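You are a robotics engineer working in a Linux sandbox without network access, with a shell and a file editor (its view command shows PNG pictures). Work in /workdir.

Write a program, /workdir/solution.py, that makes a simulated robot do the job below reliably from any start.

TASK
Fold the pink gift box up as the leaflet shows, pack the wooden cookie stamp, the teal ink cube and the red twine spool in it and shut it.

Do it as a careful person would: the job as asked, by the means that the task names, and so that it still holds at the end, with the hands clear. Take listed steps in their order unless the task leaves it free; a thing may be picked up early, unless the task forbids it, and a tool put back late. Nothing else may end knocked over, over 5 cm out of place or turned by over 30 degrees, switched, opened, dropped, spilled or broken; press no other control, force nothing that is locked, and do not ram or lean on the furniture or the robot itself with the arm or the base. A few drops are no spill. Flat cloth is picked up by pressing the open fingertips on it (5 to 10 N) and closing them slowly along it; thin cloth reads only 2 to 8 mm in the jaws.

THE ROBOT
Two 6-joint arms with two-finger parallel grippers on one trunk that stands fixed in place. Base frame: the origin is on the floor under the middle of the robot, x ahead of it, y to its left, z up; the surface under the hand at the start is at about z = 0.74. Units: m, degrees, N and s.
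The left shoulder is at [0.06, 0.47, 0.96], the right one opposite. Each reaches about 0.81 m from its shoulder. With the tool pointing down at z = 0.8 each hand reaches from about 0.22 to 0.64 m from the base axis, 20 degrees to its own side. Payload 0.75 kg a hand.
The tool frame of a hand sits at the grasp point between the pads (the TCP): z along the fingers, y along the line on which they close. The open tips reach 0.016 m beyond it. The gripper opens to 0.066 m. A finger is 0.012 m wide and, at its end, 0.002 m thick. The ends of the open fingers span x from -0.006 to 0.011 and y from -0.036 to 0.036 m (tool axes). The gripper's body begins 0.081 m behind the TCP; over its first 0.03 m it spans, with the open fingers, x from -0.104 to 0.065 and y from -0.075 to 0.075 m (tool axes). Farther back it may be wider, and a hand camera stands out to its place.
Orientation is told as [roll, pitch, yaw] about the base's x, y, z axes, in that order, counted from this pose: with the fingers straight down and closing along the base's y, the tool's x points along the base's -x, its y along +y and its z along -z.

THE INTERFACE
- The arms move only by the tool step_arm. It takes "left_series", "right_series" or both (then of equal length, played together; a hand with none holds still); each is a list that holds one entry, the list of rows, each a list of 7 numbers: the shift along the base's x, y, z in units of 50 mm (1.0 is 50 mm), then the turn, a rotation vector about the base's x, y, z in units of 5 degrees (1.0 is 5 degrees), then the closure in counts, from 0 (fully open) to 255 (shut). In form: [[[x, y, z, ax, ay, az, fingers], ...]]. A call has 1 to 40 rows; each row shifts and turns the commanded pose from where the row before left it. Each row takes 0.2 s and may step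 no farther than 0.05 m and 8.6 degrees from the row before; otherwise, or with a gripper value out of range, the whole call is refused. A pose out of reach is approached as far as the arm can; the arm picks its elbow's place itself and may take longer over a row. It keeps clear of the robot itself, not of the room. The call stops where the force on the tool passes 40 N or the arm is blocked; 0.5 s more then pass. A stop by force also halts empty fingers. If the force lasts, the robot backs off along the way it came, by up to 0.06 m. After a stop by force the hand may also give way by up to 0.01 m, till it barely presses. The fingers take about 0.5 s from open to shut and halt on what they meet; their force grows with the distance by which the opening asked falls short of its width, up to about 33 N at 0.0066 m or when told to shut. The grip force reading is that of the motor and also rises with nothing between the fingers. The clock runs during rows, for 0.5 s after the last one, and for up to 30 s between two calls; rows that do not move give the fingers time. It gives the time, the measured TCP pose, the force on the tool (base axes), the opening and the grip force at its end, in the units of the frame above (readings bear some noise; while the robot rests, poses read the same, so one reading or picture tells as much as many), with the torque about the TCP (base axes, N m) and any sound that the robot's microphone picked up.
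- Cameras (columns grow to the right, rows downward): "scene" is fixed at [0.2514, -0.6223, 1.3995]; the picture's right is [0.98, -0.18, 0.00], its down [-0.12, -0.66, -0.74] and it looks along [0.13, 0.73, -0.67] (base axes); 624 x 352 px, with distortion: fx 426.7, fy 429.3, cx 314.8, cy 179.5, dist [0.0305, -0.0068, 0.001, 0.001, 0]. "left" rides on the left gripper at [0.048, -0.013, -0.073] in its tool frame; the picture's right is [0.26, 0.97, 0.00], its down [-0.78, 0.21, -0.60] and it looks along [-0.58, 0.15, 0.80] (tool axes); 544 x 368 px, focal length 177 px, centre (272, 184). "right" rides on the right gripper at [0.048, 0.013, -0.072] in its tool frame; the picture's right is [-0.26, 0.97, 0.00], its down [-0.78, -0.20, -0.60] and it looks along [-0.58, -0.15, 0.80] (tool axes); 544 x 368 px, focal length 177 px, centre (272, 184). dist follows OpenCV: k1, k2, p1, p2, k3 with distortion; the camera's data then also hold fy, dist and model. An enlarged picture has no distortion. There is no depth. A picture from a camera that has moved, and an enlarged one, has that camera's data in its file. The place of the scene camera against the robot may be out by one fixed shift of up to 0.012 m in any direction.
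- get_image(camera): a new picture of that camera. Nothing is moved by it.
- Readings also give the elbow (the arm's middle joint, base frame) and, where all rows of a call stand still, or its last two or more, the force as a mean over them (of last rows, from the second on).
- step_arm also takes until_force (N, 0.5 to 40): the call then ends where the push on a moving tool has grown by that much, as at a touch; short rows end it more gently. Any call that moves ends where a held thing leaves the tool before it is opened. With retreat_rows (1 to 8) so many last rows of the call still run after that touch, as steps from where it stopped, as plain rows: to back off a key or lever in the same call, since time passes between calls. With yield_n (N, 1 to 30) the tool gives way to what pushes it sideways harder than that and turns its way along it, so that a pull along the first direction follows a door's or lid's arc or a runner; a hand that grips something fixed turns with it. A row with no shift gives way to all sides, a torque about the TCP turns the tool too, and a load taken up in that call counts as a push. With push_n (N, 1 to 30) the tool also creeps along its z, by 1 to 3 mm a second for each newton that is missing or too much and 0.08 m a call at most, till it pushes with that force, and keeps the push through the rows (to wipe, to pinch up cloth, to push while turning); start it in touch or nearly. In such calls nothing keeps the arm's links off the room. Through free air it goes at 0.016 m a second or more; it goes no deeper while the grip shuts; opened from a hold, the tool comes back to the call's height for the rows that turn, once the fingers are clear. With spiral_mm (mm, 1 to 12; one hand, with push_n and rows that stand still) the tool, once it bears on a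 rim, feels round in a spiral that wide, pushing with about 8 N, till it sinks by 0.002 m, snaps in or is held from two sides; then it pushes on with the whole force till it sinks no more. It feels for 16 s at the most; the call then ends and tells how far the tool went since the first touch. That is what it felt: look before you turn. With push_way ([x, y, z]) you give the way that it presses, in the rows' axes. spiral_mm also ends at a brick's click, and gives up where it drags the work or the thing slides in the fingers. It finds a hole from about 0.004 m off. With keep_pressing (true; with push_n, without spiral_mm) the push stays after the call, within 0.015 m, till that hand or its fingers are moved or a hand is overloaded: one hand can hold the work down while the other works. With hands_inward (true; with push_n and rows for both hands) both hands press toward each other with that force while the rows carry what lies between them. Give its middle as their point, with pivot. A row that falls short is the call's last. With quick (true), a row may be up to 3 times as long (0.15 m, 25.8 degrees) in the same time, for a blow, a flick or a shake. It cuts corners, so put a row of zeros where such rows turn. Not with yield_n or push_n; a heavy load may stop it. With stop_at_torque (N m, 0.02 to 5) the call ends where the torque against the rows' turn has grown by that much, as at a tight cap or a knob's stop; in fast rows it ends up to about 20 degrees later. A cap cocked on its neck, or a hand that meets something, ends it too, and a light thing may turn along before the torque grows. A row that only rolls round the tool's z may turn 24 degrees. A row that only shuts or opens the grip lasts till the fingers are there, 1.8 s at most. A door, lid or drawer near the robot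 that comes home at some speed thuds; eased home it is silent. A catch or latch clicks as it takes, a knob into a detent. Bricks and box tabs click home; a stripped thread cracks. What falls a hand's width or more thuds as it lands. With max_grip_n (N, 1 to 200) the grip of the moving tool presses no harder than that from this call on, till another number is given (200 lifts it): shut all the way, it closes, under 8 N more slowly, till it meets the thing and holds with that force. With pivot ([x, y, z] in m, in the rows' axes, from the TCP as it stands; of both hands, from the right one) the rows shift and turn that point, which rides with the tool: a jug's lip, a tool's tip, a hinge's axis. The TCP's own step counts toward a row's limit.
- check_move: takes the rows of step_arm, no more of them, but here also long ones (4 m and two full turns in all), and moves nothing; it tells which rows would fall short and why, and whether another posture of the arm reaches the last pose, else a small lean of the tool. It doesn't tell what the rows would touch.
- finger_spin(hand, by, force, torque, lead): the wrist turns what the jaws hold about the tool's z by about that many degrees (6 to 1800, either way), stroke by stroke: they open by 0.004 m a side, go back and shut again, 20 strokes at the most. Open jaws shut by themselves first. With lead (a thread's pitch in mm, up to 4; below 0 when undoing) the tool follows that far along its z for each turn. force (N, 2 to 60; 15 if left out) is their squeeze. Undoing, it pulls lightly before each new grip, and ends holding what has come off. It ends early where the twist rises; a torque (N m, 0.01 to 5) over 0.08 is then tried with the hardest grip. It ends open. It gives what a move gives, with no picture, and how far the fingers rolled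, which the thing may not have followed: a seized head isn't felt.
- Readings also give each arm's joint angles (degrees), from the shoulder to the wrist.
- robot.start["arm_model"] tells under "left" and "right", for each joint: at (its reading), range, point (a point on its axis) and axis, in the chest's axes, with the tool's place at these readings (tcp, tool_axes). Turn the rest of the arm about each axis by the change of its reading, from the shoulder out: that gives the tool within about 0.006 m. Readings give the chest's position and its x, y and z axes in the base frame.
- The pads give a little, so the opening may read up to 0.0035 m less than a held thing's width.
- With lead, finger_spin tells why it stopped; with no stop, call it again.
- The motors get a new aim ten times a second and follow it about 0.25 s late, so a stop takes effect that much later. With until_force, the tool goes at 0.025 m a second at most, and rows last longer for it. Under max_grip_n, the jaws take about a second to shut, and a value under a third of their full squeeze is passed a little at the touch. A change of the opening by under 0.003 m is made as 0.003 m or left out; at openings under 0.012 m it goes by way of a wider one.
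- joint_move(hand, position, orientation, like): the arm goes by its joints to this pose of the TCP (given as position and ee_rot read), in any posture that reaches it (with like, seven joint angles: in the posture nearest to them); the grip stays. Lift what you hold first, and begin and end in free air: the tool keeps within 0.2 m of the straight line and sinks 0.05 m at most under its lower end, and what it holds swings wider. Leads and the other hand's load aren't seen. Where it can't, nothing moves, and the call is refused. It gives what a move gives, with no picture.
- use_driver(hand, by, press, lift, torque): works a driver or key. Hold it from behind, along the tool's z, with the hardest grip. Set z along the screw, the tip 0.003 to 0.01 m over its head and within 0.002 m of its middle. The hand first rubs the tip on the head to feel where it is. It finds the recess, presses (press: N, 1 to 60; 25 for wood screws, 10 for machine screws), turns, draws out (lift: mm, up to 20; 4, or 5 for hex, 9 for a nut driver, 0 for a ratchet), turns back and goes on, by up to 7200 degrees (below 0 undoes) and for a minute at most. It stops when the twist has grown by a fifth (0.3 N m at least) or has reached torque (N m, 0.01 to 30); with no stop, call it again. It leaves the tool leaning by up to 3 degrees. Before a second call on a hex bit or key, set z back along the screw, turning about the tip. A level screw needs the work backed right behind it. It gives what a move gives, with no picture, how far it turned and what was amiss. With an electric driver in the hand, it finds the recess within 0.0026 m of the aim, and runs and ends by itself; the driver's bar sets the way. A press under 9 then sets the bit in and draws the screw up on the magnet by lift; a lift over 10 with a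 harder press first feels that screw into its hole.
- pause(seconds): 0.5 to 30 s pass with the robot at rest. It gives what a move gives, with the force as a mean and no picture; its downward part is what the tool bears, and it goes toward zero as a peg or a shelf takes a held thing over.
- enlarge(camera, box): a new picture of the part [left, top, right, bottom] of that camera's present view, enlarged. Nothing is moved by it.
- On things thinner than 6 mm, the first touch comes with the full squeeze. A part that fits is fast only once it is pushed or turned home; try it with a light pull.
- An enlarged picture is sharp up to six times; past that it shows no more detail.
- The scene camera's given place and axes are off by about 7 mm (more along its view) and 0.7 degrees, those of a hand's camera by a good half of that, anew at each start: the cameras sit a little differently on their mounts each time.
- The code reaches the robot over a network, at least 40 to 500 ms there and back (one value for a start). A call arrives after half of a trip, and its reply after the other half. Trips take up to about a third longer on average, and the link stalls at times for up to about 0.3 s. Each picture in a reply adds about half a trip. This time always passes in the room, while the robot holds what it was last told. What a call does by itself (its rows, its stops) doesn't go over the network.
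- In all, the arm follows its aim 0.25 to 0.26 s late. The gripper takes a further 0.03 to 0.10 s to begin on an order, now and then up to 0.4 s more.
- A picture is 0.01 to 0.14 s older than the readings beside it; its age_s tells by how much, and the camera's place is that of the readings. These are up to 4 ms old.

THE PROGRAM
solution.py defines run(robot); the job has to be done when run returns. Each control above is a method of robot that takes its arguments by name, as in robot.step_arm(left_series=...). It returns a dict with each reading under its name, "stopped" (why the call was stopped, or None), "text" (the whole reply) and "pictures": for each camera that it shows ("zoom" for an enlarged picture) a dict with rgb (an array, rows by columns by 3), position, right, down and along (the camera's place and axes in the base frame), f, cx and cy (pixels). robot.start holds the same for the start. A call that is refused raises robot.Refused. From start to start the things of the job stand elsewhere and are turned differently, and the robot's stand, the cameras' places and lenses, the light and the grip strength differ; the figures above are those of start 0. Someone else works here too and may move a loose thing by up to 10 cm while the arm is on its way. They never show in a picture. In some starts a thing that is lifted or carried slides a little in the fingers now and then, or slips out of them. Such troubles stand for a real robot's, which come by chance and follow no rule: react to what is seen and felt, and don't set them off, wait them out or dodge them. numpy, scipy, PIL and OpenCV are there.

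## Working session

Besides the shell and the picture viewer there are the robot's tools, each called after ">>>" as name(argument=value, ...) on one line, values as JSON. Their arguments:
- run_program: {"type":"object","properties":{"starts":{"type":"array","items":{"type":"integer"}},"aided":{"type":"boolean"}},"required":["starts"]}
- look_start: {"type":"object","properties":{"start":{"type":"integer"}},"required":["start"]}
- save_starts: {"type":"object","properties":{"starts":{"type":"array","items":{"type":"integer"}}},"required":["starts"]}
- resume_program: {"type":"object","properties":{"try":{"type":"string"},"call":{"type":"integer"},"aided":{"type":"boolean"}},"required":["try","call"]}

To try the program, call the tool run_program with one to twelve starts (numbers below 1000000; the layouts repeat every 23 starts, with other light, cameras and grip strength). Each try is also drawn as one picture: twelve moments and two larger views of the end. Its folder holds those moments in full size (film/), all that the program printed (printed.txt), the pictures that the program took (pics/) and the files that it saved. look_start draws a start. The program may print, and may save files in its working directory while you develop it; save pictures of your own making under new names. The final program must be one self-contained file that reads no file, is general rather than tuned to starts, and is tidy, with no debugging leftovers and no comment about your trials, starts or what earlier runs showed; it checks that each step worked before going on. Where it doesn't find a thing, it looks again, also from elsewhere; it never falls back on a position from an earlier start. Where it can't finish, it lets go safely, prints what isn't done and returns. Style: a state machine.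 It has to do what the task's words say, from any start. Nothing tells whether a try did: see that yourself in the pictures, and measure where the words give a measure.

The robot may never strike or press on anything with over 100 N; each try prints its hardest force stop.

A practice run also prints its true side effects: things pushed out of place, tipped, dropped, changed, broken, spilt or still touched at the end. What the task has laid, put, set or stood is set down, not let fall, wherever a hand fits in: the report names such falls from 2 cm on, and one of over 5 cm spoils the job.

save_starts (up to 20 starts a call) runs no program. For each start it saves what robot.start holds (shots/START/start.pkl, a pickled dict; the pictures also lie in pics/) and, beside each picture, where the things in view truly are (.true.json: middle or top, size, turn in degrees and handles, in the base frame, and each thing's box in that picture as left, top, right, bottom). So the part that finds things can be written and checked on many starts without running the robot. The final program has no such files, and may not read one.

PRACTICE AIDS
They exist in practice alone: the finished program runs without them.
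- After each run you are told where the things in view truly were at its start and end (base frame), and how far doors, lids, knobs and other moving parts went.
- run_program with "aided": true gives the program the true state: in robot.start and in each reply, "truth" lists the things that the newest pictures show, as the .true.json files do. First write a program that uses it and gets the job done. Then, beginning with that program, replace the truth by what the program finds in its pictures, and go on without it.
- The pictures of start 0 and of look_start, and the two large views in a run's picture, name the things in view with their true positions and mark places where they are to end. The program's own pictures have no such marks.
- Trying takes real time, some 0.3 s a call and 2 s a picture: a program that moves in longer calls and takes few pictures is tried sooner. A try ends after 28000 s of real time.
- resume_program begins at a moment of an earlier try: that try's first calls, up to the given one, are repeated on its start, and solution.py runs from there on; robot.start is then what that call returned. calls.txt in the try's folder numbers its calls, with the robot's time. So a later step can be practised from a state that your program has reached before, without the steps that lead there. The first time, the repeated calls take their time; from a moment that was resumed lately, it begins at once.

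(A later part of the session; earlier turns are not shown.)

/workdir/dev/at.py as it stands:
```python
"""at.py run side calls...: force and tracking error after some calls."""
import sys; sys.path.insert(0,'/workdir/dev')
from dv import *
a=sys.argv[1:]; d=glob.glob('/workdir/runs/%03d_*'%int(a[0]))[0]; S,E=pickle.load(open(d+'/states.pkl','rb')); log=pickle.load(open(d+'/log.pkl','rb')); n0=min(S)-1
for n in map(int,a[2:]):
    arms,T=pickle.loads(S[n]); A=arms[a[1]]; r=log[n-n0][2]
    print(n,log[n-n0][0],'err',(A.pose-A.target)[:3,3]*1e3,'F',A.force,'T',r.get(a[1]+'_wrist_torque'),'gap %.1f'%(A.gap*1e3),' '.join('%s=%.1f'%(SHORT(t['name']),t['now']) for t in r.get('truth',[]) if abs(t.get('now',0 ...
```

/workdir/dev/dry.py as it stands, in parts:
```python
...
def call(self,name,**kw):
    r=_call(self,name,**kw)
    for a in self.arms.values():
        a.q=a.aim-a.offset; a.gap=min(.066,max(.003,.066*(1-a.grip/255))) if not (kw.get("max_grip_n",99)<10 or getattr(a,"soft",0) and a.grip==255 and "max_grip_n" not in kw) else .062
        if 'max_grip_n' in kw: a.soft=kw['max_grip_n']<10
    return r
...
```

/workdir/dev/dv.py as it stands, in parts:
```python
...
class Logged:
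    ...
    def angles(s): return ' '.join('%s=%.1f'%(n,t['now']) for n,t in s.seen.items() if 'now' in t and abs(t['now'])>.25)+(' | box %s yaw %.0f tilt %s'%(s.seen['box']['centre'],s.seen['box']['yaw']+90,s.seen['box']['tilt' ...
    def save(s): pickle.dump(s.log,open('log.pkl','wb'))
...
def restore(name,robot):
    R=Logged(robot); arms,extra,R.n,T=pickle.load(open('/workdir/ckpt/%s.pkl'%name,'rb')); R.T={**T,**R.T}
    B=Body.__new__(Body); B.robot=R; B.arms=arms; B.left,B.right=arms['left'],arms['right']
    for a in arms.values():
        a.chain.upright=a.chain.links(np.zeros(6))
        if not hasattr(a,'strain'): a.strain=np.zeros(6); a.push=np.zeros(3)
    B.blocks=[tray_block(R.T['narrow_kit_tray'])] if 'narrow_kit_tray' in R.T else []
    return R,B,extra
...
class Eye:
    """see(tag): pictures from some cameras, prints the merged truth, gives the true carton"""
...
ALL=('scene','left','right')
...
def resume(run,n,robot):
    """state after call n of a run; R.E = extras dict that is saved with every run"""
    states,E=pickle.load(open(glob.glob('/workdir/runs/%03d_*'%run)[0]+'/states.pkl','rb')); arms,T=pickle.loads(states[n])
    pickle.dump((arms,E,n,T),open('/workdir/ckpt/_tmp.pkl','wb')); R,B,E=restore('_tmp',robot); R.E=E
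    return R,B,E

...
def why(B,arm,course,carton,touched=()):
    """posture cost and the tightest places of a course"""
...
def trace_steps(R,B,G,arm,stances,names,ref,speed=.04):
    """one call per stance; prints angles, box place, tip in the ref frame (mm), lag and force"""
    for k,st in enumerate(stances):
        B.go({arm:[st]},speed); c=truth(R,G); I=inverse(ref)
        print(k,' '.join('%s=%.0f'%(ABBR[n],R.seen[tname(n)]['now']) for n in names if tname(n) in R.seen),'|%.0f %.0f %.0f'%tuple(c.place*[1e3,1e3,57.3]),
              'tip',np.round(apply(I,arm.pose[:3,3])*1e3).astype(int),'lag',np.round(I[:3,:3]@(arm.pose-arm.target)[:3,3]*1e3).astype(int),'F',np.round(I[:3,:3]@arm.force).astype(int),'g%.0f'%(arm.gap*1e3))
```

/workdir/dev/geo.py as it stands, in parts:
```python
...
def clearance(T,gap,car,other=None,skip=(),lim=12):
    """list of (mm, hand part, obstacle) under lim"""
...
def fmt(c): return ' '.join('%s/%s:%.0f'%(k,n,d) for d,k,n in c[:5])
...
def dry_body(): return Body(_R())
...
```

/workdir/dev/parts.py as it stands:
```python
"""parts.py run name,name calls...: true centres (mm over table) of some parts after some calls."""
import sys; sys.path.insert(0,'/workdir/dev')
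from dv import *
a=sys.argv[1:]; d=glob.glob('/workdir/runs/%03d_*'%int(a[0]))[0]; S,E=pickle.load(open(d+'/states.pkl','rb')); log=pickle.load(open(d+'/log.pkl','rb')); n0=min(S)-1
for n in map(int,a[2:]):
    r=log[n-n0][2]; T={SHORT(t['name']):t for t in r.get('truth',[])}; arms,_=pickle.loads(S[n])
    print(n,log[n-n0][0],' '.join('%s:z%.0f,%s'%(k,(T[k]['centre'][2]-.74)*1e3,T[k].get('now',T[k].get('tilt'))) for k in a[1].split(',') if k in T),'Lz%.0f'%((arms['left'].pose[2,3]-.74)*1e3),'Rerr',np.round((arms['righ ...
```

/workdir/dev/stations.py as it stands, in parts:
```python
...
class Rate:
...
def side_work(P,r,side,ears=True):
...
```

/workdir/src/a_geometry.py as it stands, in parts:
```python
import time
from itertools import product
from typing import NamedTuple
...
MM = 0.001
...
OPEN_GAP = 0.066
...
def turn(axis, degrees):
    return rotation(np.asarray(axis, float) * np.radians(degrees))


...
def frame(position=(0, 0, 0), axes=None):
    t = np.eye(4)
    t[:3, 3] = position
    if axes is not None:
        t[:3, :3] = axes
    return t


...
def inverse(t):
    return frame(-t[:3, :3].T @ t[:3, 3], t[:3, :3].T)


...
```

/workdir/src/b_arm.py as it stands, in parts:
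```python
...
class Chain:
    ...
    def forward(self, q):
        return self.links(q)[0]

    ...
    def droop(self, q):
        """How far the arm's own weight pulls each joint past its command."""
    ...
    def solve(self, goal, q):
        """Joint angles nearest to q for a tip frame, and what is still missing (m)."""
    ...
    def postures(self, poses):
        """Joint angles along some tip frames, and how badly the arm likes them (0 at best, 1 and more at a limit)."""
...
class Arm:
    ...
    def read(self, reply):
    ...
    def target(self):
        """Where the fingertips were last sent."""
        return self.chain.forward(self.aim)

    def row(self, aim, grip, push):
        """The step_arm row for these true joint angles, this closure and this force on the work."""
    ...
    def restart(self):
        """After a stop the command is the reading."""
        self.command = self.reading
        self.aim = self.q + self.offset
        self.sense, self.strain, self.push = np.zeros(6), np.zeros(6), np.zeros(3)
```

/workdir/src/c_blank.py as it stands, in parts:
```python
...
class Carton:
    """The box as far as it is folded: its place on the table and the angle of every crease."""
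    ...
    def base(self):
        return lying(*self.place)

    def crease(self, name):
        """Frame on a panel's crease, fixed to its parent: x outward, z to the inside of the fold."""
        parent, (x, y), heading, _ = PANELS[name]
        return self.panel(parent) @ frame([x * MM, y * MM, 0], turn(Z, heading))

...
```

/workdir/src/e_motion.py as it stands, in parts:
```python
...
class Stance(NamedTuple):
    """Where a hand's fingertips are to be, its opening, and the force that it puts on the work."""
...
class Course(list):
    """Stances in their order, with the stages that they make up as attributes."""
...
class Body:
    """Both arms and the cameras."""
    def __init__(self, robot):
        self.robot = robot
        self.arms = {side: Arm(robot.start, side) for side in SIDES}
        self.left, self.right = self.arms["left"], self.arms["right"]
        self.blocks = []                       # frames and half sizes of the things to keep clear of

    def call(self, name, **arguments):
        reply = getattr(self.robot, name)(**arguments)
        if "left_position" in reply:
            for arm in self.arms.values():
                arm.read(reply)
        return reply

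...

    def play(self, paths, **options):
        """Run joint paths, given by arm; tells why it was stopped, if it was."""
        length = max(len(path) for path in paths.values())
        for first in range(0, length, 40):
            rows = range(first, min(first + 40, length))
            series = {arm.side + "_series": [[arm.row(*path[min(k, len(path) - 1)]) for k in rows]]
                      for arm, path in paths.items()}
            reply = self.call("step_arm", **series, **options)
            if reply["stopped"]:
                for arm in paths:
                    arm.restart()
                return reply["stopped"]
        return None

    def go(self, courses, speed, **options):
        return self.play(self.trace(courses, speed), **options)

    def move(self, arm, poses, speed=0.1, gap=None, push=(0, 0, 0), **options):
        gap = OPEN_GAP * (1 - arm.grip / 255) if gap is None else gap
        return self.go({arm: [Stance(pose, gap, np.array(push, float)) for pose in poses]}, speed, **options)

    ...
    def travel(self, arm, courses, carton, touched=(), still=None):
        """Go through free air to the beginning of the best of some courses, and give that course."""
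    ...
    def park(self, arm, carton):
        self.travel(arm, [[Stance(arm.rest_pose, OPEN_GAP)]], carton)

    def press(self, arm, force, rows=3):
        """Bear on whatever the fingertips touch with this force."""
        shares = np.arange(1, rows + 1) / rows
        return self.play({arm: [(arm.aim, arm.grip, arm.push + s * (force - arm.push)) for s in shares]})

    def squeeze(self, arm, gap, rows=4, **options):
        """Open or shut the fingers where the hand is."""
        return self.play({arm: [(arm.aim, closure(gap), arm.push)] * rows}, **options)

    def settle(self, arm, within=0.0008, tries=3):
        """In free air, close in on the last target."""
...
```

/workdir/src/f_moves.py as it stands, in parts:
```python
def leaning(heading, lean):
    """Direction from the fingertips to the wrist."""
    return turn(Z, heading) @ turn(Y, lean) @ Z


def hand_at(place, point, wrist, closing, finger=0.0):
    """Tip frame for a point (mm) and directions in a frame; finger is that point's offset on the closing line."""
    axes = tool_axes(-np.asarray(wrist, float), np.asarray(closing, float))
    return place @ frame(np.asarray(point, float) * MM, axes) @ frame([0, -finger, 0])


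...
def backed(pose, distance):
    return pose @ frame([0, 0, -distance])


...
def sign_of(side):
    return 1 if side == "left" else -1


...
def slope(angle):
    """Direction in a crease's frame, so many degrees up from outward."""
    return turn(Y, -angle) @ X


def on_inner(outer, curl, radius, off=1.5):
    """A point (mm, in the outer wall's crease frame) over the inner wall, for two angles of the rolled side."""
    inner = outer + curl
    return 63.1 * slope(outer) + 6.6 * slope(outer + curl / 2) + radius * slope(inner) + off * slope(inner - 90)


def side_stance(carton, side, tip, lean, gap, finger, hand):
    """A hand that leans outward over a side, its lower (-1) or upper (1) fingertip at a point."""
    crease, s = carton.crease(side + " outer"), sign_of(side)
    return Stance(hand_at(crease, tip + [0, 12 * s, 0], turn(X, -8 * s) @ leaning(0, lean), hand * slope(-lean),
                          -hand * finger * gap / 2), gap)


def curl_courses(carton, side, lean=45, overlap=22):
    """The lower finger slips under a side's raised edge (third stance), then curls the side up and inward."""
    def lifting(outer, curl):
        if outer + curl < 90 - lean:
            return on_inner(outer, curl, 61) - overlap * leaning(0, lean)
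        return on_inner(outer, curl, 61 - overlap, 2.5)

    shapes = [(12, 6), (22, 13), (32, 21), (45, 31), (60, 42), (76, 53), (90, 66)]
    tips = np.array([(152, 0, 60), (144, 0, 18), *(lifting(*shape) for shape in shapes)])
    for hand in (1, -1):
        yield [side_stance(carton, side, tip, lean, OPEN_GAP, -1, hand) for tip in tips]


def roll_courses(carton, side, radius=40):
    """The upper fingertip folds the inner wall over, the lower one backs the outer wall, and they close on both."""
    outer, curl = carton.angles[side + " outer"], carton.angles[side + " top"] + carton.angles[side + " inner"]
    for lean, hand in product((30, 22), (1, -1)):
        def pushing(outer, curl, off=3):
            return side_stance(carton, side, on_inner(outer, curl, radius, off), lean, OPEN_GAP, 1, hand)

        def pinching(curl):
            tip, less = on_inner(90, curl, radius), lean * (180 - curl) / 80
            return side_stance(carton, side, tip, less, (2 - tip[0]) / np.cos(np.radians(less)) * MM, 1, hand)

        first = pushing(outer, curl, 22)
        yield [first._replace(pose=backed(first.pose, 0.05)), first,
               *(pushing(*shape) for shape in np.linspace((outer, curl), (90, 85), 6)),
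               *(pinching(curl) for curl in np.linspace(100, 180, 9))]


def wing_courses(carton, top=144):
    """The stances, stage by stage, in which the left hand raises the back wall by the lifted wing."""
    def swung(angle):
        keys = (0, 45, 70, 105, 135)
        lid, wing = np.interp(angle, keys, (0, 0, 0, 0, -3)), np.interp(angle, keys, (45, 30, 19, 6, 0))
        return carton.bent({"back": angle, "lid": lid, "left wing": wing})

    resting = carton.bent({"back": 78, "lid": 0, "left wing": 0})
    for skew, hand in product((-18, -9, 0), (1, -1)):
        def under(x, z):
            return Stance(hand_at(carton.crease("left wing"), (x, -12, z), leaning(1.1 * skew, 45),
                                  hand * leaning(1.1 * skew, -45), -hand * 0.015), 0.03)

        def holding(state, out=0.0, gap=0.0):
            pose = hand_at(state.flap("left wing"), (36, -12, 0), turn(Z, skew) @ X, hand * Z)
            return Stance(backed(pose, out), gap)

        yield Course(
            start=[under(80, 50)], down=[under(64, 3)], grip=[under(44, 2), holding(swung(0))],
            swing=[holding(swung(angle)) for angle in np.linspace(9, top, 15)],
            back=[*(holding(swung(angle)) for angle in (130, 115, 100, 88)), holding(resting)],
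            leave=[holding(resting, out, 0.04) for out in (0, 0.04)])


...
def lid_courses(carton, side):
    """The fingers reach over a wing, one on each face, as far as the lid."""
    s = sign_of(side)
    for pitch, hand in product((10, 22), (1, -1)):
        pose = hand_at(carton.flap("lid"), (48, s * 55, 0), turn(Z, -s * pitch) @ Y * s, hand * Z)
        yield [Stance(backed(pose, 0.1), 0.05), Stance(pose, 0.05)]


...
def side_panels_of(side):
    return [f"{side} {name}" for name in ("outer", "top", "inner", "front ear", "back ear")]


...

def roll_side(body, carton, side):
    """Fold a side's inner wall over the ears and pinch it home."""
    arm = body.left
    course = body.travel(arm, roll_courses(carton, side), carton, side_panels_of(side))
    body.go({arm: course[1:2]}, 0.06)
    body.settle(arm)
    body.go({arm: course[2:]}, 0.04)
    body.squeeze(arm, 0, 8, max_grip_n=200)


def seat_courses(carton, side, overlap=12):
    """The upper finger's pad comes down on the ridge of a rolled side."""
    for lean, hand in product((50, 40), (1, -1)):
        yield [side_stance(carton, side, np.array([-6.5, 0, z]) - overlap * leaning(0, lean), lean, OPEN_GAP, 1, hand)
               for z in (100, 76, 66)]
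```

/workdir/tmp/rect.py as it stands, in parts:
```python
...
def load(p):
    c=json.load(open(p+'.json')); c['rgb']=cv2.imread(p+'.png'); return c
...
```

```bash
cd /workdir
python3 - <<'E'
s=open('src/f_moves.py').read()
s=s[:s.index('\n\ndef seat_courses')]
open('src/f_moves.py','w').write(s)
E
cat > solution.py <<'E'
import sys; sys.path.insert(0,'/workdir/dev')
from dv import *
def run(robot):
    R,B,E=resume(46,263,robot); see=Eye(R,B,E['G']); D=np.array([1,1,np.pi/180])
    try:
        L,Rt=B.left,B.right
        car=see('start',('scene','left'),True); cr=car.crease('left outer'); N=['left outer','left top','left inner','front','back']
        hand=np.sign(L.target[:3,1]@cr[:3,0])
        def st(lean,gap,z=24,push=0):
            # outer finger's face passes the outer wall's top edge (or its tip touches the wall)
            x=1.5+(64-z)*np.tan(np.radians(max(-lean,0)))
            return side_stance(car,'left',np.array([x,0,z]),lean,gap*MM,-1,hand)._replace(push=-push*Z)
        trace_steps(R,B,E['G'],L,[st(0,30,26),st(-12,34,28),st(-12,28,28),st(-12,22,28),st(-12,16,28),st(-12,10,28)],N,cr,.03)
        B.squeeze(L,0,5); print([l[2]['text'][:150] for l in R.log if 'click' in l[2].get('text','')]); see(('shut',L.gap),('scene','left'))
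        trace_steps(R,B,E['G'],L,[st(-12,10,28,8)._replace(gap=0),st(-20,10,28,8)._replace(gap=0)],N,cr,.03)
        print([l[2]['text'][:150] for l in R.log if 'click' in l[2].get('text','')])
        B.call('pause',seconds=2); B.squeeze(L,.04,4); see('open',ALL)
    finally: R.save()
E
python3 dev/dry.py | grep -v '^[0-9]'; sed -n 256,268p runs/046_start16/calls.txt | tr '\n' ';'
```

```text
256 404.7 s step_arm;257 405.9 s step_arm;258 406.9 s step_arm;259 408.3 s step_arm;260 409.1 s step_arm;261 410.4 s step_arm;262 411.8 s step_arm;263 413.3 s step_arm;264 415.1 s step_arm;265 416.4 s step_arm;266 417.7 s step_arm;267 420.0 s step_arm;268 420.1 s get_image;Traceback (most recent call last):
  File "/workdir/dev/dry.py", line 34, in <module>
    import runpy; t=time.time(); F=Fake(); runpy.run_path('/workdir/solution.py')['run'](F); print('dry ok %.1fs rows %d'%(time.time()-t,F.rows))
                                           ~~~~~~~~~~~~~~~~~~~~~~~~~~~~~~~~~~~~~~~~~~~~~^^^
  File "/workdir/solution.py", line 13, in run
    trace_steps(R,B,E['G'],L,[st(0,30,26),st(-12,34,28),st(-12,28,28),st(-12,22,28),st(-12,16,28),st(-12,10,28)],N,cr,.03)
    ~~~~~~~~~~~^^^^^^^^^^^^^^^^^^^^^^^^^^^^^^^^^^^^^^^^^^^^^^^^^^^^^^^^^^^^^^^^^^^^^^^^^^^^^^^^^^^^^^^^^^^^^^^^^^^^^^^^^^^
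  File "/workdir/dev/dv.py", line 152, in trace_steps
    B.go({arm:[st]},speed); c=truth(R,G); I=inverse(ref)
    ~~~~^^^^^^^^^^^^^^^^^^
  File "/workdir/src/e_motion.py", line 116, in go
    return self.play(self.trace(courses, speed), **options)
                     ~~~~~~~~~~^^^^^^^^^^^^^^^^
  File "/workdir/src/e_motion.py", line 95, in trace
    raise Trouble(f"the {arm.side} hand does not reach {np.round(new.pose[:3, 3], 3)}")
dv.Trouble: the left hand does not reach [0.4  0.32 0.77]
```

```bash
cd /workdir; cat > tmp/t.py <<'E'
import sys; sys.path.insert(0,'/workdir/dev')
from geo import *
B=dry_body(); L=B.left; D=np.array([1,1,np.pi/180])
for P,side in(((.366,.241,-31.8),'left'),((.368,.245,-15),'left'),((.36,.245,0),'left'),((.375,.22,172),'right')):
  car=Carton(P*D)
  for hand in(1,-1):
    poses=[side_stance(car,side,np.array([5,0,28]),lean,.02,-1,hand).pose for lean in(30,15,0,-12,-24)]
    c,q=L.chain.postures(poses); print(P,hand,'%.2f'%c,[tuple(np.degrees(x[3:]).round().astype(int).tolist()) for x in q],'D405 toward x %.0f'%-(car.base[:3,0]@poses[0][:3,0]))
E
python3 tmp/t.py
```

```text
(0.366, 0.241, -31.8) 1 0.02 [(39, 53, -52), (27, 39, -38), (3, 30, -11), (-24, 30, 17), (-44, 37, 40)] D405 toward x 1
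(0.366, 0.241, -31.8) -1 15.79 [(220, -52, -53), (208, -39, -39), (183, -29, -12), (156, -30, 18), (135, -36, 41)] D405 toward x -1
(0.368, 0.245, -15) 1 0.08 [(50, 42, -50), (31, 30, -27), (-3, 27, 11), (-25, 34, 37), (-38, 44, 52)] D405 toward x 1
(0.368, 0.245, -15) -1 15.21 [(-129, -42, -51), (-148, -30, -28), (-183, -27, 11), (-206, -33, 38), (-218, -43, 52)] D405 toward x -1
(0.36, 0.245, 0) 1 0.23 [(67, 32, -53), (35, 21, -14), (-8, 26, 35), (-24, 37, 54), (-31, 49, 63)] D405 toward x 1
(0.36, 0.245, 0) -1 12.02 [(-112, -31, -54), (-144, -21, -14), (-189, -25, 36), (-205, -36, 55), (-211, -49, 63)] D405 toward x -1
(0.375, 0.22, 172) 1 0.00 [(39, 53, -28), (21, 50, -7), (3, 53, 14), (-10, 58, 29), (-19, 66, 40)] D405 toward x -1
(0.375, 0.22, 172) -1 6.92 [(-141, -53, -29), (-159, -50, -7), (-177, -52, 15), (-190, -58, 29), (-199, -65, 41)] D405 toward x 1
```

```bash
cd /workdir; cat > solution.py <<'E'
import sys; sys.path.insert(0,'/workdir/dev')
from dv import *
def run(robot):
    R,B,E=resume(46,263,robot); see=Eye(R,B,E['G']); D=np.array([1,1,np.pi/180])
    try:
        L,Rt=B.left,B.right
        car=see('start',('scene','left'),True); cr=car.crease('left outer'); N=['left outer','left top','left inner','front','back']
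        hand=np.sign(L.target[:3,1]@cr[:3,0])
        def st(lean,gap,z=18,push=0,shut=False):
            x=1.5+(64-z)*np.tan(np.radians(max(-lean,0)))
            s=Stance(hand_at(cr,np.array([x,12,z]),turn(X,-3)@leaning(0,lean),hand*turn(Z,-4)@slope(-lean),hand*gap*MM/2),0 if shut else gap*MM,-push*Z)
            return s
        trace_steps(R,B,E['G'],L,[st(0,36,28),st(-7,40,18),st(-7,30),st(-7,24),st(-5,19),st(-3,15),st(-1,12),st(0,10,shut=True)],N,cr,.03)
        B.squeeze(L,0,5); print([l[2]['text'][:150] for l in R.log if 'click' in l[2].get('text','')]); see(('shut',L.gap),('scene','left'))
        trace_steps(R,B,E['G'],L,[st(0,10,push=8,shut=True),st(-7,10,push=8,shut=True)],N,cr,.03)
        print([l[2]['text'][:150] for l in R.log if 'click' in l[2].get('text','')])
        B.call('pause',seconds=2); B.press(L,0*Z); B.squeeze(L,.04,4); see('open',ALL)
    finally: R.save()
E
python3 dev/dry.py | grep -v '^[0-9]'
```

```text
Traceback (most recent call last):
  File "/workdir/dev/dry.py", line 34, in <module>
    import runpy; t=time.time(); F=Fake(); runpy.run_path('/workdir/solution.py')['run'](F); print('dry ok %.1fs rows %d'%(time.time()-t,F.rows))
                                           ~~~~~~~~~~~~~~~~~~~~~~~~~~~~~~~~~~~~~~~~~~~~~^^^
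  File "/workdir/solution.py", line 13, in run
    trace_steps(R,B,E['G'],L,[st(0,36,28),st(-7,40,18),st(-7,30),st(-7,24),st(-5,19),st(-3,15),st(-1,12),st(0,10,shut=True)],N,cr,.03)
    ~~~~~~~~~~~^^^^^^^^^^^^^^^^^^^^^^^^^^^^^^^^^^^^^^^^^^^^^^^^^^^^^^^^^^^^^^^^^^^^^^^^^^^^^^^^^^^^^^^^^^^^^^^^^^^^^^^^^^^^^^^^^^^^^^^
  File "/workdir/dev/dv.py", line 152, in trace_steps
    B.go({arm:[st]},speed); c=truth(R,G); I=inverse(ref)
    ~~~~^^^^^^^^^^^^^^^^^^
  File "/workdir/src/e_motion.py", line 116, in go
    return self.play(self.trace(courses, speed), **options)
                     ~~~~~~~~~~^^^^^^^^^^^^^^^^
  File "/workdir/src/e_motion.py", line 95, in trace
    raise Trouble(f"the {arm.side} hand does not reach {np.round(new.pose[:3, 3], 3)}")
dv.Trouble: the left hand does not reach [0.4  0.32 0.76]
```

```bash
cd /workdir; sed -i 's/turn(Z,-4)@slope/turn(Z,6)@slope/' solution.py; python3 dev/dry.py 2>&1| grep -v '^[0-9]' | tail -3
```

```text
  File "/workdir/src/e_motion.py", line 95, in trace
    raise Trouble(f"the {arm.side} hand does not reach {np.round(new.pose[:3, 3], 3)}")
dv.Trouble: the left hand does not reach [0.4  0.31 0.77]
```

```bash
cd /workdir; cat > tmp/t.py <<'E'
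import sys; sys.path.insert(0,'/workdir/dev')
from dv import *
d='/workdir/runs/046_start16'; S,E=pickle.load(open(d+'/states.pkl','rb'))
arms,T=pickle.loads(S[263]); L=arms['left']; print(np.degrees(L.aim),np.degrees(L.offset),np.degrees(L.chain.limits))
car=Carton((.365,.241,np.radians(-31.5))); cr=car.crease('left outer'); hand=np.sign(L.target[:3,1]@cr[:3,0])
for tw in(-8,0,8):
  for tilt in(-8,-3):
    q=L.aim; out=[]
    for lean in(5,0,-4,-7):
        T=hand_at(cr,np.array([1.5,12,18]),turn(X,tilt)@leaning(0,lean),hand*turn(Z,tw)@slope(-lean),hand*.01); q,m=L.chain.solve(T,q); out.append((np.degrees(q[3:]).round().astype(int).tolist(),round(m*1e3)))
    print(tw,tilt,out)
E
python3 tmp/t.py
```

```text
[ 18.96  20.77 121.77  18.32  32.72 153.06] [-0.91 -0.12 -0.02  3.38  0.18 -0.25] [[-175.  175.]
 [-104.   70.]
 [   2.  178.]
 [-175.  175.]
 [-105.  126.]
 [-175.  175.]]
-8 -8 [([13, 29, 150], 0), ([3, 27, 161], 0), ([-7, 27, 172], 0), ([-14, 27, 175], 27)]
-8 -3 [([9, 36, 154], 0), ([1, 35, 163], 0), ([-7, 34, 172], 0), ([-12, 34, 175], 16)]
0 -8 [([13, 29, 158], 0), ([3, 27, 169], 0), ([-7, 27, 175], 26), ([-14, 27, 175], 68)]
0 -3 [([9, 36, 162], 0), ([1, 35, 171], 0), ([-7, 34, 175], 25), ([-12, 34, 175], 58)]
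8 -8 [([13, 30, 166], 0), ([2, 28, 175], 13), ([-7, 27, 175], 68), ([-14, 27, 175], 109)]
8 -3 [([9, 37, 170], 0), ([1, 35, 175], 24), ([-7, 34, 175], 67), ([-12, 34, 175], 99)]
```

```bash
cd /workdir; cat > solution.py <<'E'
import sys; sys.path.insert(0,'/workdir/dev')
from dv import *
def run(robot):
    R,B,E=resume(46,263,robot); see=Eye(R,B,E['G']); D=np.array([1,1,np.pi/180])
    try:
        L,Rt=B.left,B.right
        car=see('start',('scene','left'),True); N=['left outer','left top','left inner','front','back']
        hand=np.sign(L.target[:3,1]@car.crease('left outer')[:3,0])
        def st(lean,gap,z=22,push=0,shut=False):
            x=1.5+(64-z)*np.tan(np.radians(max(-lean,0)))
            return Stance(hand_at(car.crease('left outer'),np.array([x,12,z]),turn(X,-5)@leaning(0,lean),hand*slope(-lean),hand*gap*MM/2),0 if shut else gap*MM,-push*Z)
        B.go({L:[st(3,36,30)]},.03)
        M=lambda a:car.base@frame([0,0,0],turn(Z,a))@inverse(car.base)
        B.go({L:[Stance(M(a)@L.target,.036) for a in(-8,-16,-24)],Rt:[Stance(M(a)@Rt.target,0,-4*Z) for a in(-8,-16,-24)]},.04); B.press(Rt,-12*Z)
        see.expect=Carton(car.place-[0,0,.42],car.angles); car=see('turned',('scene','left')); cr=car.crease('left outer')
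        trace_steps(R,B,E['G'],L,[st(-12,42,26),st(-12,30),st(-12,24),st(-12,19),st(-10,15),st(-8,10,shut=True)],N,cr,.03)
        B.squeeze(L,0,5); print([l[2]['text'][:150] for l in R.log if 'click' in l[2].get('text','')]); see(('shut',L.gap),('scene','left'))
        trace_steps(R,B,E['G'],L,[st(-8,10,push=8,shut=True),st(-14,10,push=8,shut=True)],N,cr,.03)
        print([l[2]['text'][:150] for l in R.log if 'click' in l[2].get('text','')])
        B.call('pause',seconds=2); B.press(L,0*Z); B.squeeze(L,.05,4); see('open',ALL)
    finally: R.save()
E
python3 dev/dry.py 2>&1| grep -v '^[0-9]' | tail -3
```

```text
[]
[]
dry ok 0.0s rows 39
```

>>> resume_program(try="046_start16", call=263, aided=true)

```text
start 16: the program ran to its end; ended at 436 s after 24 calls; force stops 0; side effects: gift box lid is still touched; picture: runs/048_start16/film.png
truly, at the start (base frame, m): pink gift box middle [0.382, 0.183, 0.741], turned -91.0 degrees; wooden cookie stamp middle [0.462, -0.18, 0.753], turned 105.0 degrees; pink gift box inside top [0.386, 0.183, 0.743], turned -91.0 degrees; teal ink cube middle [0.389, -0.199, 0.753], turned 105.0 degrees; red twine spool middle [0.317, -0.219, 0.753], turned 105.0 degrees; pink gift box front wall middle [0.292, 0.184, 0.741], turned to 0.0 degrees (shut 90.0, open 0.0); narrow kit tray middle [0.389, -0.199, 0.745], turned 105.0 degrees; pink gift box right front ear middle [0.292, 0.068, 0.741], turned to -0.0 degrees (shut 90.0, open 0.0); pink gift box right outer wall middle [0.381, 0.058, 0.741], turned to -0.0 degrees (shut 90.0, open 0.0); pink gift box right wall top middle [0.38, 0.023, 0.741], turned to 0.0 degrees (shut 90.0, open 0.0); pink gift box back wall middle [0.473, 0.182,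 0.741], turned to -0.0 degrees (shut 90.0, open 0.0); pink gift box left front ear middle [0.294, 0.3, 0.741], turned to -0.0 degrees (shut 90.0, open 0.0); pink gift box right inner wall middle [0.38, -0.011, 0.741], turned to 0.0 degrees (shut 90.0, open 0.0); pink gift box right back ear middle [0.47, 0.066, 0.741], turned to 0.0 degrees (shut 90.0, open 0.0); pink gift box left outer wall middle [0.383, 0.308, 0.741], turned to -0.0 degrees (shut 90.0, open 0.0); pink gift box left wall top middle [0.384, 0.343, 0.741], turned to 0.0 degrees (shut 90.0, open 0.0)
truly, at the end (base frame, m): pink gift box middle [0.37, 0.25, 0.745], turned -146.0 degrees; wooden cookie stamp middle [0.462, -0.18, 0.753], turned 105.0 degrees; pink gift box inside top [0.372, 0.247, 0.747], turned -146.0 degrees; teal ink cube middle [0.389, -0.199, 0.753], turned 105.0 degrees; red twine spool middle [0.317, -0.219, 0.753], turned 105.0 degrees; pink gift box left outer wall middle [0.446, 0.301, 0.781], turned to 89.6 degrees (shut 90.0, open 0.0); pink gift box left inner wall middle [0.44, 0.297, 0.782], turned to 99.4 degrees (shut 90.0, open 0.0); pink gift box left front ear middle [0.425, 0.327, 0.78], turned to 89.5 degrees (shut 90.0, open 0.0); pink gift box left wall top middle [0.442, 0.298, 0.813], turned to 79.9 degrees (shut 90.0, open 0.0); pink gift box right lid wing middle [0.307, 0.145, 0.862], turned to 0.0 degrees (shut 90.0, open 0.0); pink gift box left back ear middle [0.461, 0.272, 0.779], turned to 89.5 degrees (shut 90.0, open 0.0); pink gift box lid middle [0.394, 0.203, 0.866], turned to 4.2 degrees (shut 90.0, open 0.0); pink gift box right back ear middle [0.305, 0.136, 0.771], turned to -1.1 degrees (shut 90.0, open 0.0); pink gift box left lid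 wing middle [0.479, 0.266, 0.87], turned to 11.6 degrees (shut 90.0, open 0.0); pink gift box front wall middle [0.335, 0.299, 0.777], turned to 88.1 degrees (shut 90.0, open 0.0); pink gift box back wall middle [0.401, 0.201, 0.777], turned to 91.1 degrees (shut 90.0, open 0.0)
truly, parts that move: pink gift box front wall turns from 90 (shut) to 0 (open) degrees: 0 at the start, 0 to 88.1 on the way, 88.1 at the end; pink gift box right front ear turns from 90 (shut) to 0 (open) degrees: -0 at the start, -0 to -0 on the way, -0 at the end; pink gift box right outer wall turns from 90 (shut) to 0 (open) degrees: -0 at the start, -0 to 0.8 on the way, 0.8 at the end; pink gift box right wall top turns from 90 (shut) to 0 (open) degrees: 0 at the start, 0 to 1.2 on the way, 1.2 at the end; pink gift box back wall turns from 90 (shut) to 0 (open) degrees: -0 at the start, -0 to 91.2 on the way, 91.1 at the end; pink gift box left front ear turns from 90 (shut) to 0 (open) degrees: -0 at the start, -0 to 92.8 on the way, 89.5 at the end; pink gift box right inner wall turns from 90 (shut) to 0 (open) degrees: 0 at the start, 0 to 0 on the way, 0 at the end; pink gift box right back ear turns from 90 (shut) to 0 (open) degrees: 0 at the start, -1.2 to 0 on the way, -1.1 at the end
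[265] start F=86 B=91 lid=5 Lfe=90 Lbe=92 Lo=90 Lt=98 Li=47 Lw=11 |365 241 -31.5 
[270] turned Li=43 |362 247 -55.9 
0 Lo=89 Lt=98 Li=53 F=86 B=91 |363 247 -56 tip [-14   9  22] lag [-3 -3  0] F [ 3 -5 -2] g42
1 Lo=90 Lt=89 Li=73 F=86 B=91 |363 246 -56 tip [-9  7 21] lag [-5 -5  3] F [-7  9 12] g28
2 Lo=90 Lt=77 Li=92 F=86 B=91 |363 246 -56 tip [-6  8 19] lag [-5 -4 -1] F [-6  7  4] g24
  [274] stopped: stopped in row 1 (left hand): the held thing left the tool; the commanded pose is now the measured one
3 Lo=90 Lt=70 Li=105 F=86 B=91 |363 246 -56 tip [-4  8 19] lag [0 0 0] F [0 2 2] g18
  [275] stopped: stopped in row 2 (left hand): the held thing left the tool; the commanded pose is now the measured one
4 Lo=90 Lt=69 Li=109 F=86 B=91 |365 247 -57 tip [ 0  7 24] lag [0 0 0] F [0 1 0] g15
5 Lo=90 Lt=69 Li=111 F=86 B=91 |367 247 -57 tip [ 1  6 25] lag [-1 -6  4] F [-5  5  3] g9
[]
[279] ('shut', 0.009) Lbe=90 Lt=69 Li=111 |367 247 -56.9 tilt2
0 Lo=90 Lt=69 Li=111 F=86 B=91 |366 248 -57 tip [ 1  7 25] lag [-2 -5  4] F [-1 -1  5] g9
  [281] SOUND heard click, click
1 Lo=90 Lt=80 Li=101 F=86 B=91 |365 248 -56 tip [ 2  8 25] lag [-5 -4  4] F [ 0 -5  4] g12
['t: 429.6\nleft_position: [0.4325, 0.3061, 0.7822]\nleft_ee_rot: [-15.3, 4.6, 119.8]\nleft_ft_force: [3.3, -4.0, 4.3]\nleft_wrist_torque: [-0.69, 1.87, 0.0']
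[287] open F=88 Lt=80 Li=99 |367 247 -56.7 tilt2
```

```bash
cd /workdir; cat runs/035_start16/printed.txt | head -20; ls runs/035_start16; cat runs/036_start16/printed.txt | head -20; sed -n 1,60p runs/035_start16/solution.py 2>/dev/null | cut -c1-220
```

```text
[312] start F=81 B=89 Lfe=78 Lbe=82 Lw=9 Rfe=90 Rbe=90 Ro=90 Rt=57 Ri=122 |362 60 -7.5 
[318] free Lw=11 Rt=59 Ri=120 |363 60 -7.7 
  cost 0.7 left ['front'] [269.  98. 812.]
0.7250247693340597
t: 492.9
left_position: [0.2958, 0.1003, 0.7993]
left_ee_rot: [-11.0, 9.2, 77.7]
left_ft_force: [-9.5, 9.9, 2.5]
left_wrist_torque: [-0.05, -0.13, 0.06]
left_finger_gap: 0.0
left_gripper_force: 25.8
left_joint angles: [58.1, 24.8, 0.0, 110.9, -3.0, 30.1, 139.1]
left_elbow: [0.155, 0.317, 1.207]
right_position: [0.3445, -0.0198, 0.7915]
right_ee_rot: [-1.2, 4.6, 172.4]
right_ft_force: [-0.3, -3.5, 8.7]
right_wrist_torque: [-0.25, 0.12, -0.28]
right_finger_gap: 0.008
right_gripper_force: 30.8
right_joint angles: [59.1, 45.4, 0.0, 71.9, -4.4, 59.8, -111.3]
calls.txt
film
film.png
log.pkl
pics
printed.txt
solution.py
states.pkl
[148] start F=80 B=76 Rfe=-11 |376 215 -17.3 
[  0.   0. -18.] [ 2.1  4.6 21.6]
[153] (140, array([-6.7,  4.1,  5.4]), array([-2.64, -0.24, -0.13])) F=135 |376 215 -17.5 
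[156] (148, array([-6.6,  6.2,  9. ]), array([-2.83, -0.19,  1.86])) F=140 Lfe=-7 |377 214 -18.0 
[159] (156, array([-9.4,  5.8, 13.5]), array([-1.82, -0.92,  4.77])) F=144 Lfe=-16 Rfe=-18 |380 212 -18.8 
[162] (164, array([-13.1,   9.2,  24. ]), array([-2.75, -0.58,  8.42])) F=148 Lfe=-23 Rfe=-24 |380 212 -18.9 
[165] (172, array([-12.4,   8.3,  28.3]), array([-1.72, -1.04, 12.56])) F=150 Lfe=-32 Rfe=-32 |384 210 -20.4 
[169] dwell F=159 Lfe=-67 Rfe=-67 |384 210 -20.3 
[174] released F=91 B=75 Lfe=-33 Lw=14 Rfe=-33 |384 210 -20.3 
import sys; sys.path.insert(0,'/workdir/dev')
from dv import *
def run(robot):
    R,B,E=resume(34,309,robot); G,sc=E['G'],E['sc']; see=Eye(R,B,G)
    try:
        L,Rt=B.left,B.right; side='right'; s=-1
        car=see('start',ALL)
        B.press(L,0*Z); B.squeeze(L,.04,3); B.move(L,[backed(L.target,.1)]); car=see('free',ALL)
        c=B.travel(L,nudge_courses(car,'left'),car,['front']); print(B.cost); B.go({L:c[1:2]},.06); B.settle(L)
        B.go({L:c[2:]},.03); print(R.log[-1][2]['text']); see(('nudged',L.force,Rt.gap),ALL)
        B.squeeze(Rt,.014,3); see('relaxed',ALL);  B.squeeze(Rt,0,4); print(R.log[-1][2]['text'][-300:]); see(('shut',Rt.gap),ALL)
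        zoom_at(B,sc,apply(car.base,[0,s*.07,.03]),.25)
        B.call('pause',seconds=4); B.squeeze(Rt,.04,4); see('open',ALL)
    finally: R.save()
```

```bash
cd /workdir; python3 dev/parts.py 48 box,Louter,Lwall_top,Llid_wing 266 268 271 272 273 274 275 276 280 281 284; python3 dev/at.py 48 left 271 272 273 276 280 281 284 | cut -c1-110; cat > tmp/t.py <<'E'
import sys; sys.path.insert(0,'/workdir/dev')
from geo import *
d='/workdir/runs/048_start16'; S,E=pickle.load(open(d+'/states.pkl','rb'))
for n in(272,276,281):
    arms,T=pickle.loads(S[n]); L=arms['left']; Rt=arms['right']
    car=Carton((.364,.247,np.radians(-56.3)),{'back':91,'lid':5,'left wing':11,'front':86,'left front ear':90,'left back ear':90})
    print(n,np.degrees(L.q).round(),np.degrees(L.aim-L.offset-L.q).round(1),fmt(clearance(L.pose,L.gap,car,(Rt.pose,Rt.gap),['left outer','left inner','left top','base'],14)))
E
python3 tmp/t.py
```

```text
266 step_arm box:z1,0 Louter:z33,90.3 Lwall_top:z64,98.0 Llid_wing:z122,11.3 Lz33 Rerr [10.3 -5.  -2.6] 0.7
268 step_arm box:z1,0 Louter:z33,88.8 Lwall_top:z64,97.5 Llid_wing:z122,11.3 Lz32 Rerr [ 3.2 -2.8 -2.7] 0.2
271 step_arm box:z1,0 Louter:z33,88.9 Lwall_top:z64,97.8 Llid_wing:z122,11.3 Lz23 Rerr [ 3.1 -2.6 -2.7] 0.2
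272 step_arm box:z1,0 Louter:z33,90.5 Lwall_top:z65,89.4 Llid_wing:z122,11.3 Lz23 Rerr [ 3.3 -2.6 -2.8] 0.2
273 step_arm box:z1,0 Louter:z33,89.8 Lwall_top:z65,77.4 Llid_wing:z122,11.3 Lz20 Rerr [ 3.1 -2.5 -2.8] 0.2
274 step_arm box:z1,0 Louter:z33,90.4 Lwall_top:z66,69.5 Llid_wing:z122,11.3 Lz21 Rerr [ 3.3 -2.5 -2.8] 0.2
275 step_arm box:z3,1 Louter:z37,89.9 Lwall_top:z69,69.4 Llid_wing:z126,11.5 Lz25 Rerr [ 4.1 -3.  -2. ] 0.2
276 step_arm box:z5,2 Louter:z39,90.3 Lwall_top:z72,69.0 Llid_wing:z128,11.5 Lz27 Rerr [ 4.7 -3.3 -1.3] 0.4
280 step_arm box:z4,2 Louter:z39,90.3 Lwall_top:z71,69.0 Llid_wing:z128,11.5 Lz26 Rerr [ 4.8 -3.3 -1.5] 0.3
281 step_arm box:z5,2 Louter:z39,90.4 Lwall_top:z71,79.6 Llid_wing:z128,11.6 Lz27 Rerr [ 4.9 -3.2 -1.5] 0.3
284 step_arm box:z5,2 Louter:z41,89.6 Lwall_top:z73,79.9 Llid_wing:z130,11.6 Lz31 Rerr [ 6.  -3.6 -1.3] 0.4
271 step_arm err [-0.78 -3.91  0.05] F [ 5.1 -3.  -2.2] T [0.01, 0.14, 0.0] gap 42.0 Linner=53.0 Louter=88.9 L
272 step_arm err [-1.36 -6.4   2.61] F [-10.8   3.8  11.8] T [-0.55, 1.25, -0.07] gap 27.5 Linner=72.8 Louter=
273 step_arm err [-1.66 -5.95 -0.62] F [-8.4  2.2  4.4] T [-0.14, 0.08, -0.07] gap 23.8 Linner=91.5 Louter=89.
276 step_arm err [ 2.18 -5.33  4.18] F [-7.3  1.   2.6] T [-0.07, 0.3, 0.03] gap 9.0 Linner=111.0 Louter=90.3 
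280 step_arm err [ 1.11 -5.1   3.69] F [-0.4 -1.5  4.7] T [-0.36, 0.01, 0.1] gap 9.0 Linner=111.1 Louter=90.3 
281 step_arm err [-2.13 -5.92  4.25] F [ 3.3 -4.   4.3] T [-0.69, 1.87, 0.01] gap 12.3 Linner=100.7 Louter=90.
284 step_arm err [ 6.6  -6.69  8.6 ] F [-2.7  1.5 -2.7] T [0.08, 0.08, 0.05] gap 50.5 Louter=89.6 Linner=99.4 
272 [ 30.  24. 118. -20.  29. 167.] [-0.8  0.4  0.  -0.3  0.  -0.4] finger/left front ear:-1 tip/left front ear:-0 tip/left back ear:1 cam/left wing:3 finger/left back ear:4
276 [ 27.  25. 115. -12.  31. 156.] [-0.5  0.4  0.2 -0.1  0.2 -0.1] cam/left wing:-1 tip/left front ear:-0 finger/left front ear:1 tip/left back ear:2 cam/lid:4
281 [ 29.  24. 117. -23.  28. 169.] [-0.5  0.7 -0.1 -1.6 -0.1  0.5] finger/left front ear:-0 tip/left front ear:1 cam/left wing:2 tip/left back ear:4 cam/lid:6
```

```bash
cd /workdir; cat > tmp/t.py <<'E'
import sys; sys.path.insert(0,'/workdir/dev')
from geo import *
for run,ns in(('048',(273,274,275,284)),('044',(254,255,264))):
  d='/workdir/runs/%s_start16'%run; S,E=pickle.load(open(d+'/states.pkl','rb')); log=pickle.load(open(d+'/log.pkl','rb')); n0=min(S)-1
  for n in ns:
    arms,T=pickle.loads(S[n]); L=arms['left']; dr=L.chain.droop(L.q)
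    print(run,n,'droop',np.degrees(dr).round(2),((L.chain.forward(L.q+dr)-L.chain.forward(L.q))[:3,3]*1e3).round(1),'q+off-aim',np.degrees(L.q+L.offset-L.aim).round(2),log[n-n0][2]['stopped'] and log[n-n0][2]['text'][:0])
E
python3 tmp/t.py
```

```text
048 273 droop [0.   0.83 0.41 0.07 0.01 0.  ] [-5.5  2.9 -7.4] q+off-aim [ 0.74  0.17 -0.17  0.43 -0.11  0.1 ] None
048 274 droop [0.   0.83 0.41 0.07 0.01 0.  ] [-5.5  2.9 -7.5] q+off-aim [ 0.73  0.11 -0.09  0.51 -0.1   0.24] 
048 275 droop [0.   0.84 0.42 0.06 0.02 0.  ] [-5.6  2.8 -7.7] q+off-aim [ 0.29 -0.18 -0.46  0.79  0.03 -1.07] 
048 284 droop [0.   0.83 0.43 0.08 0.01 0.  ] [-5.5  2.9 -7.8] q+off-aim [ 0.44 -0.82 -0.57 -0.45 -0.37  0.28] None
044 254 droop [ 0.    0.79  0.41 -0.05 -0.03 -0.  ] [-5.3  2.  -6.6] q+off-aim [ 0.3  -0.39 -0.17  0.3   0.09  0.11] None
044 255 droop [ 0.    0.78  0.41 -0.03 -0.02 -0.  ] [-5.4  2.  -6.6] q+off-aim [ 0.2  -0.8  -0.09  0.39  0.39  0.17] 
044 264 droop [0.   0.78 0.41 0.01 0.02 0.  ] [-5.4  2.3 -6.8] q+off-aim [ 0.26 -0.98 -0.27  0.27 -0.25 -0.15] None
```

```bash
cd /workdir; python3 - <<'E'
s=open('src/f_moves.py').read()
a=s.index('def side_stance'); b=s.index('def curl_courses')
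s=s[:a]+'''def side_stance(carton, side, tip, lean, gap, finger, hand, twist=0):
    """A hand that leans outward over a side, its lower (-1) or upper (1) fingertip at a point."""
    crease, s = carton.crease(side + " outer"), sign_of(side)
    return Stance(hand_at(crease, tip + [0, 14 * s, 0], turn(X, -8 * s) @ leaning(0, lean),
                          hand * turn(Z, twist) @ slope(-lean), -hand * finger * gap / 2), gap)


'''+s[b:]
a=s.index('def roll_courses'); b=s.index('def wing_courses')
s=s[:a]+'''def roll_courses(carton, side, radius=42):
    """The upper fingertip folds the inner wall over, the lower one backs the outer wall, and they close on both.
    Closing while the hand leans inward keeps the tabs off the floor; leaning further drives them into their slots."""
    outer, curl = carton.angles[side + " outer"], carton.angles[side + " top"] + carton.angles[side + " inner"]
    for first_lean, twist, hand in product((30, 22), (0, 7, -7), (1, -1)):
        def pushing(outer, curl, off=3):
            return side_stance(carton, side, on_inner(outer, curl, radius, off), first_lean, OPEN_GAP, 1, hand, twist)

        def pinching(curl, lean):
            tip = on_inner(90, curl, radius)
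            gap = max((2 - tip[0]) / np.cos(np.radians(lean)), ([-1, 0, 64] - tip) @ slope(-lean))
            return side_stance(carton, side, tip, lean, gap * MM, 1, hand, twist)

        first = pushing(outer, curl, 22)
        yield Course(
            start=[first._replace(pose=backed(first.pose, 0.05))], near=[first],
            push=[pushing(*shape) for shape in np.linspace((outer, curl), (90, 85), 6)],
            fold=[pinching(*shape) for shape in np.linspace((100, first_lean), (145, -12), 6)],
            close=[pinching(*shape) for shape in np.linspace((155, -12), (180, -8), 4)],
            seat=[pinching(180, lean) for lean in (-4, -17)])


'''+s[b:]
s=s[:s.index('def roll_side')]+'''def roll_side(body, carton, side):
    """Fold a side's inner wall over the ears and pinch it home; tells whether its tabs clicked."""
    arm, clicks = body.left, body.clicks
    course = body.travel(arm, roll_courses(carton, side), carton, side_panels_of(side))
    body.go({arm: course.near}, 0.06)
    body.settle(arm)
    body.go({arm: course.push + course.fold}, 0.04, max_grip_n=200)
    body.go({arm: course.close}, 0.03)
    for force in (8, 14, 20):
        body.squeeze(arm, 0, 4)
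        body.go({arm: [course.seat[1]._replace(gap=0, push=-force * Z)]}, 0.02)
        if body.clicks >= clicks + 2:
            break
        body.press(arm, 0 * Z)
        body.go({arm: course.seat[:1]}, 0.03)
    body.press(arm, 0 * Z)
    body.squeeze(arm, 0.035, 3)
    body.move(arm, [course.seat[0].pose, backed(course.seat[0].pose, 0.08)], 0.08)
    return body.clicks > clicks
'''
open('src/f_moves.py','w').write(s)
s=open('src/e_motion.py').read()
s=s.replace('''        self.blocks = []  ''','''        self.clicks = 0
        self.blocks = []  ''').replace('''        if "left_position" in reply:
''','''        self.clicks += str(reply.get("heard")).count("click")
        if "left_position" in reply:
''')
a=s.index('    def play('); b=s.index('    def go(')
s=s[:a]+'''    def play(self, paths, carrying=False, **options):
        """Run joint paths, given by arm; tells why it was stopped, if it was.
        A flap that leaves the fingers is no reason to stop, a carried thing is."""
        first, length = 0, max(len(path) for path in paths.values())
        while first < length:
            rows = range(first, min(first + 40, length))
            series = {arm.side + "_series": [[arm.row(*path[min(k, len(path) - 1)]) for k in rows]]
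                      for arm, path in paths.items()}
            stopped = self.call("step_arm", **series, **options)["stopped"]
            first = rows.stop
            if stopped:
                for arm in paths:
                    arm.restart()
                if carrying or "left the tool" not in stopped:
                    return stopped
                first = rows.start + max(int(re.search(r"row (\\d+)|$", stopped)[1] or 0) - 1, 1)
        return None

'''+s[b:]
open('src/e_motion.py','w').write(s)
s=open('src/a_geometry.py').read(); s=s.replace('import time\n','import re\nimport time\n'); open('src/a_geometry.py','w').write(s)
s=open('src/b_arm.py').read()
s=s.replace('''        """After a stop the command is the reading."""
        self.command = self.reading
''','''        """After a stop the command is the pose of that moment, from which the arm has sunk a little."""
        self.command = self.chain.forward(self.q - 0.45 * self.chain.droop(self.q))
''')
open('src/b_arm.py','w').write(s)
s=open('dev/dv.py').read(); s=s.replace("B=Body.__new__(Body); B.robot=R;","B=Body.__new__(Body); B.clicks=0; B.robot=R;"); open('dev/dv.py','w').write(s)
E
cat > tmp/t.py <<'E'
import sys; sys.path.insert(0,'/workdir/dev')
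from stations import *
A={'front':86,'back':90,'right front ear':-30,'left front ear':85,'left back ear':88,'left outer':50,'left top':20,'left wing':2}
for P in((.368,.245,-32),(.36,.245,-50),(.345,.245,-56),(.33,.24,-56),(.345,.26,-60),(.345,.245,-66),(.33,.23,-66),(.36,.23,-60)):
    r=Rate(0); car=Carton(P*D,A); park(L)
    c=r('lid',Rt,[x[1:] for x in lid_courses(car,'right')],car,['lid','right wing'],True); Rt.gap=.003; w=why(B,Rt,c,car,['lid','right wing'])
    c=r('roll',L,roll_courses(car,'left'),car,side_panels_of('left')); print(P,r,w,'|',why(B,L,c,car,side_panels_of('left')))
for P in((.375,.22,172),(.375,.22,160),(.375,.22,185),(.39,.2,172)):
    r=Rate(0); side_work(P,r,'right'); print(P,r)
E
python3 tmp/t.py
```

```text
(0.368, 0.245, -32) lid:0.0 roll:7.1 post 0.00 (d0.51 pitch31 slack16)  | post 0.03 (d0.44 pitch28 slack43) lid/d405@19:-17 tuck/d405@13:-16 left wing/d405@18:-16
(0.36, 0.245, -50) lid:0.0 roll:1.9 post 0.04 (d0.53 pitch32 slack18)  | post 1.93 (d0.51 pitch25 slack-5) front/fing64@19:12
(0.345, 0.245, -56) lid:0.1 roll:1.2 post 0.10 (d0.54 pitch40 slack16)  | post 1.16 (d0.52 pitch23 slack-1) front/fing64@19:12
(0.33, 0.24, -56) lid:0.1 roll:1.8 post 0.05 (d0.53 pitch42 slack18)  | post 1.81 (d0.50 pitch23 slack-5) front/fing64@19:12
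(0.345, 0.26, -60) lid:0.4 roll:0.4 post 0.41 (d0.56 pitch46 slack11)  | post 0.41 (d0.53 pitch21 slack7) front/fing64@19:12
(0.345, 0.245, -66) lid:0.5 roll:0.3 post 0.48 (d0.56 pitch53 slack10)  | post 0.29 (d0.55 pitch21 slack15) front/fing64@19:12
(0.33, 0.23, -66) lid:0.9 roll:0.3 post 0.19 (d0.55 pitch54 slack14) stand/cam@0:2 | post 0.33 (d0.54 pitch21 slack9) front/fing64@19:12
(0.36, 0.23, -60) lid:0.1 roll:0.5 post 0.08 (d0.53 pitch44 slack16) stand/d405@0:11 | post 0.51 (d0.55 pitch24 slack7) front/fing64@19:12
(0.375, 0.22, 172) lid:0.0 be:0.2 fe:0.8 curl:0.0 roll:0.0
(0.375, 0.22, 160) lid:0.0 be:0.2 fe:1.0 curl:0.0 roll:0.0
(0.375, 0.22, 185) lid:0.0 be:1.2 fe:0.8 curl:0.0 roll:0.0
(0.39, 0.2, 172) lid:0.0 be:0.2 fe:1.0 curl:0.0 roll:0.0
```

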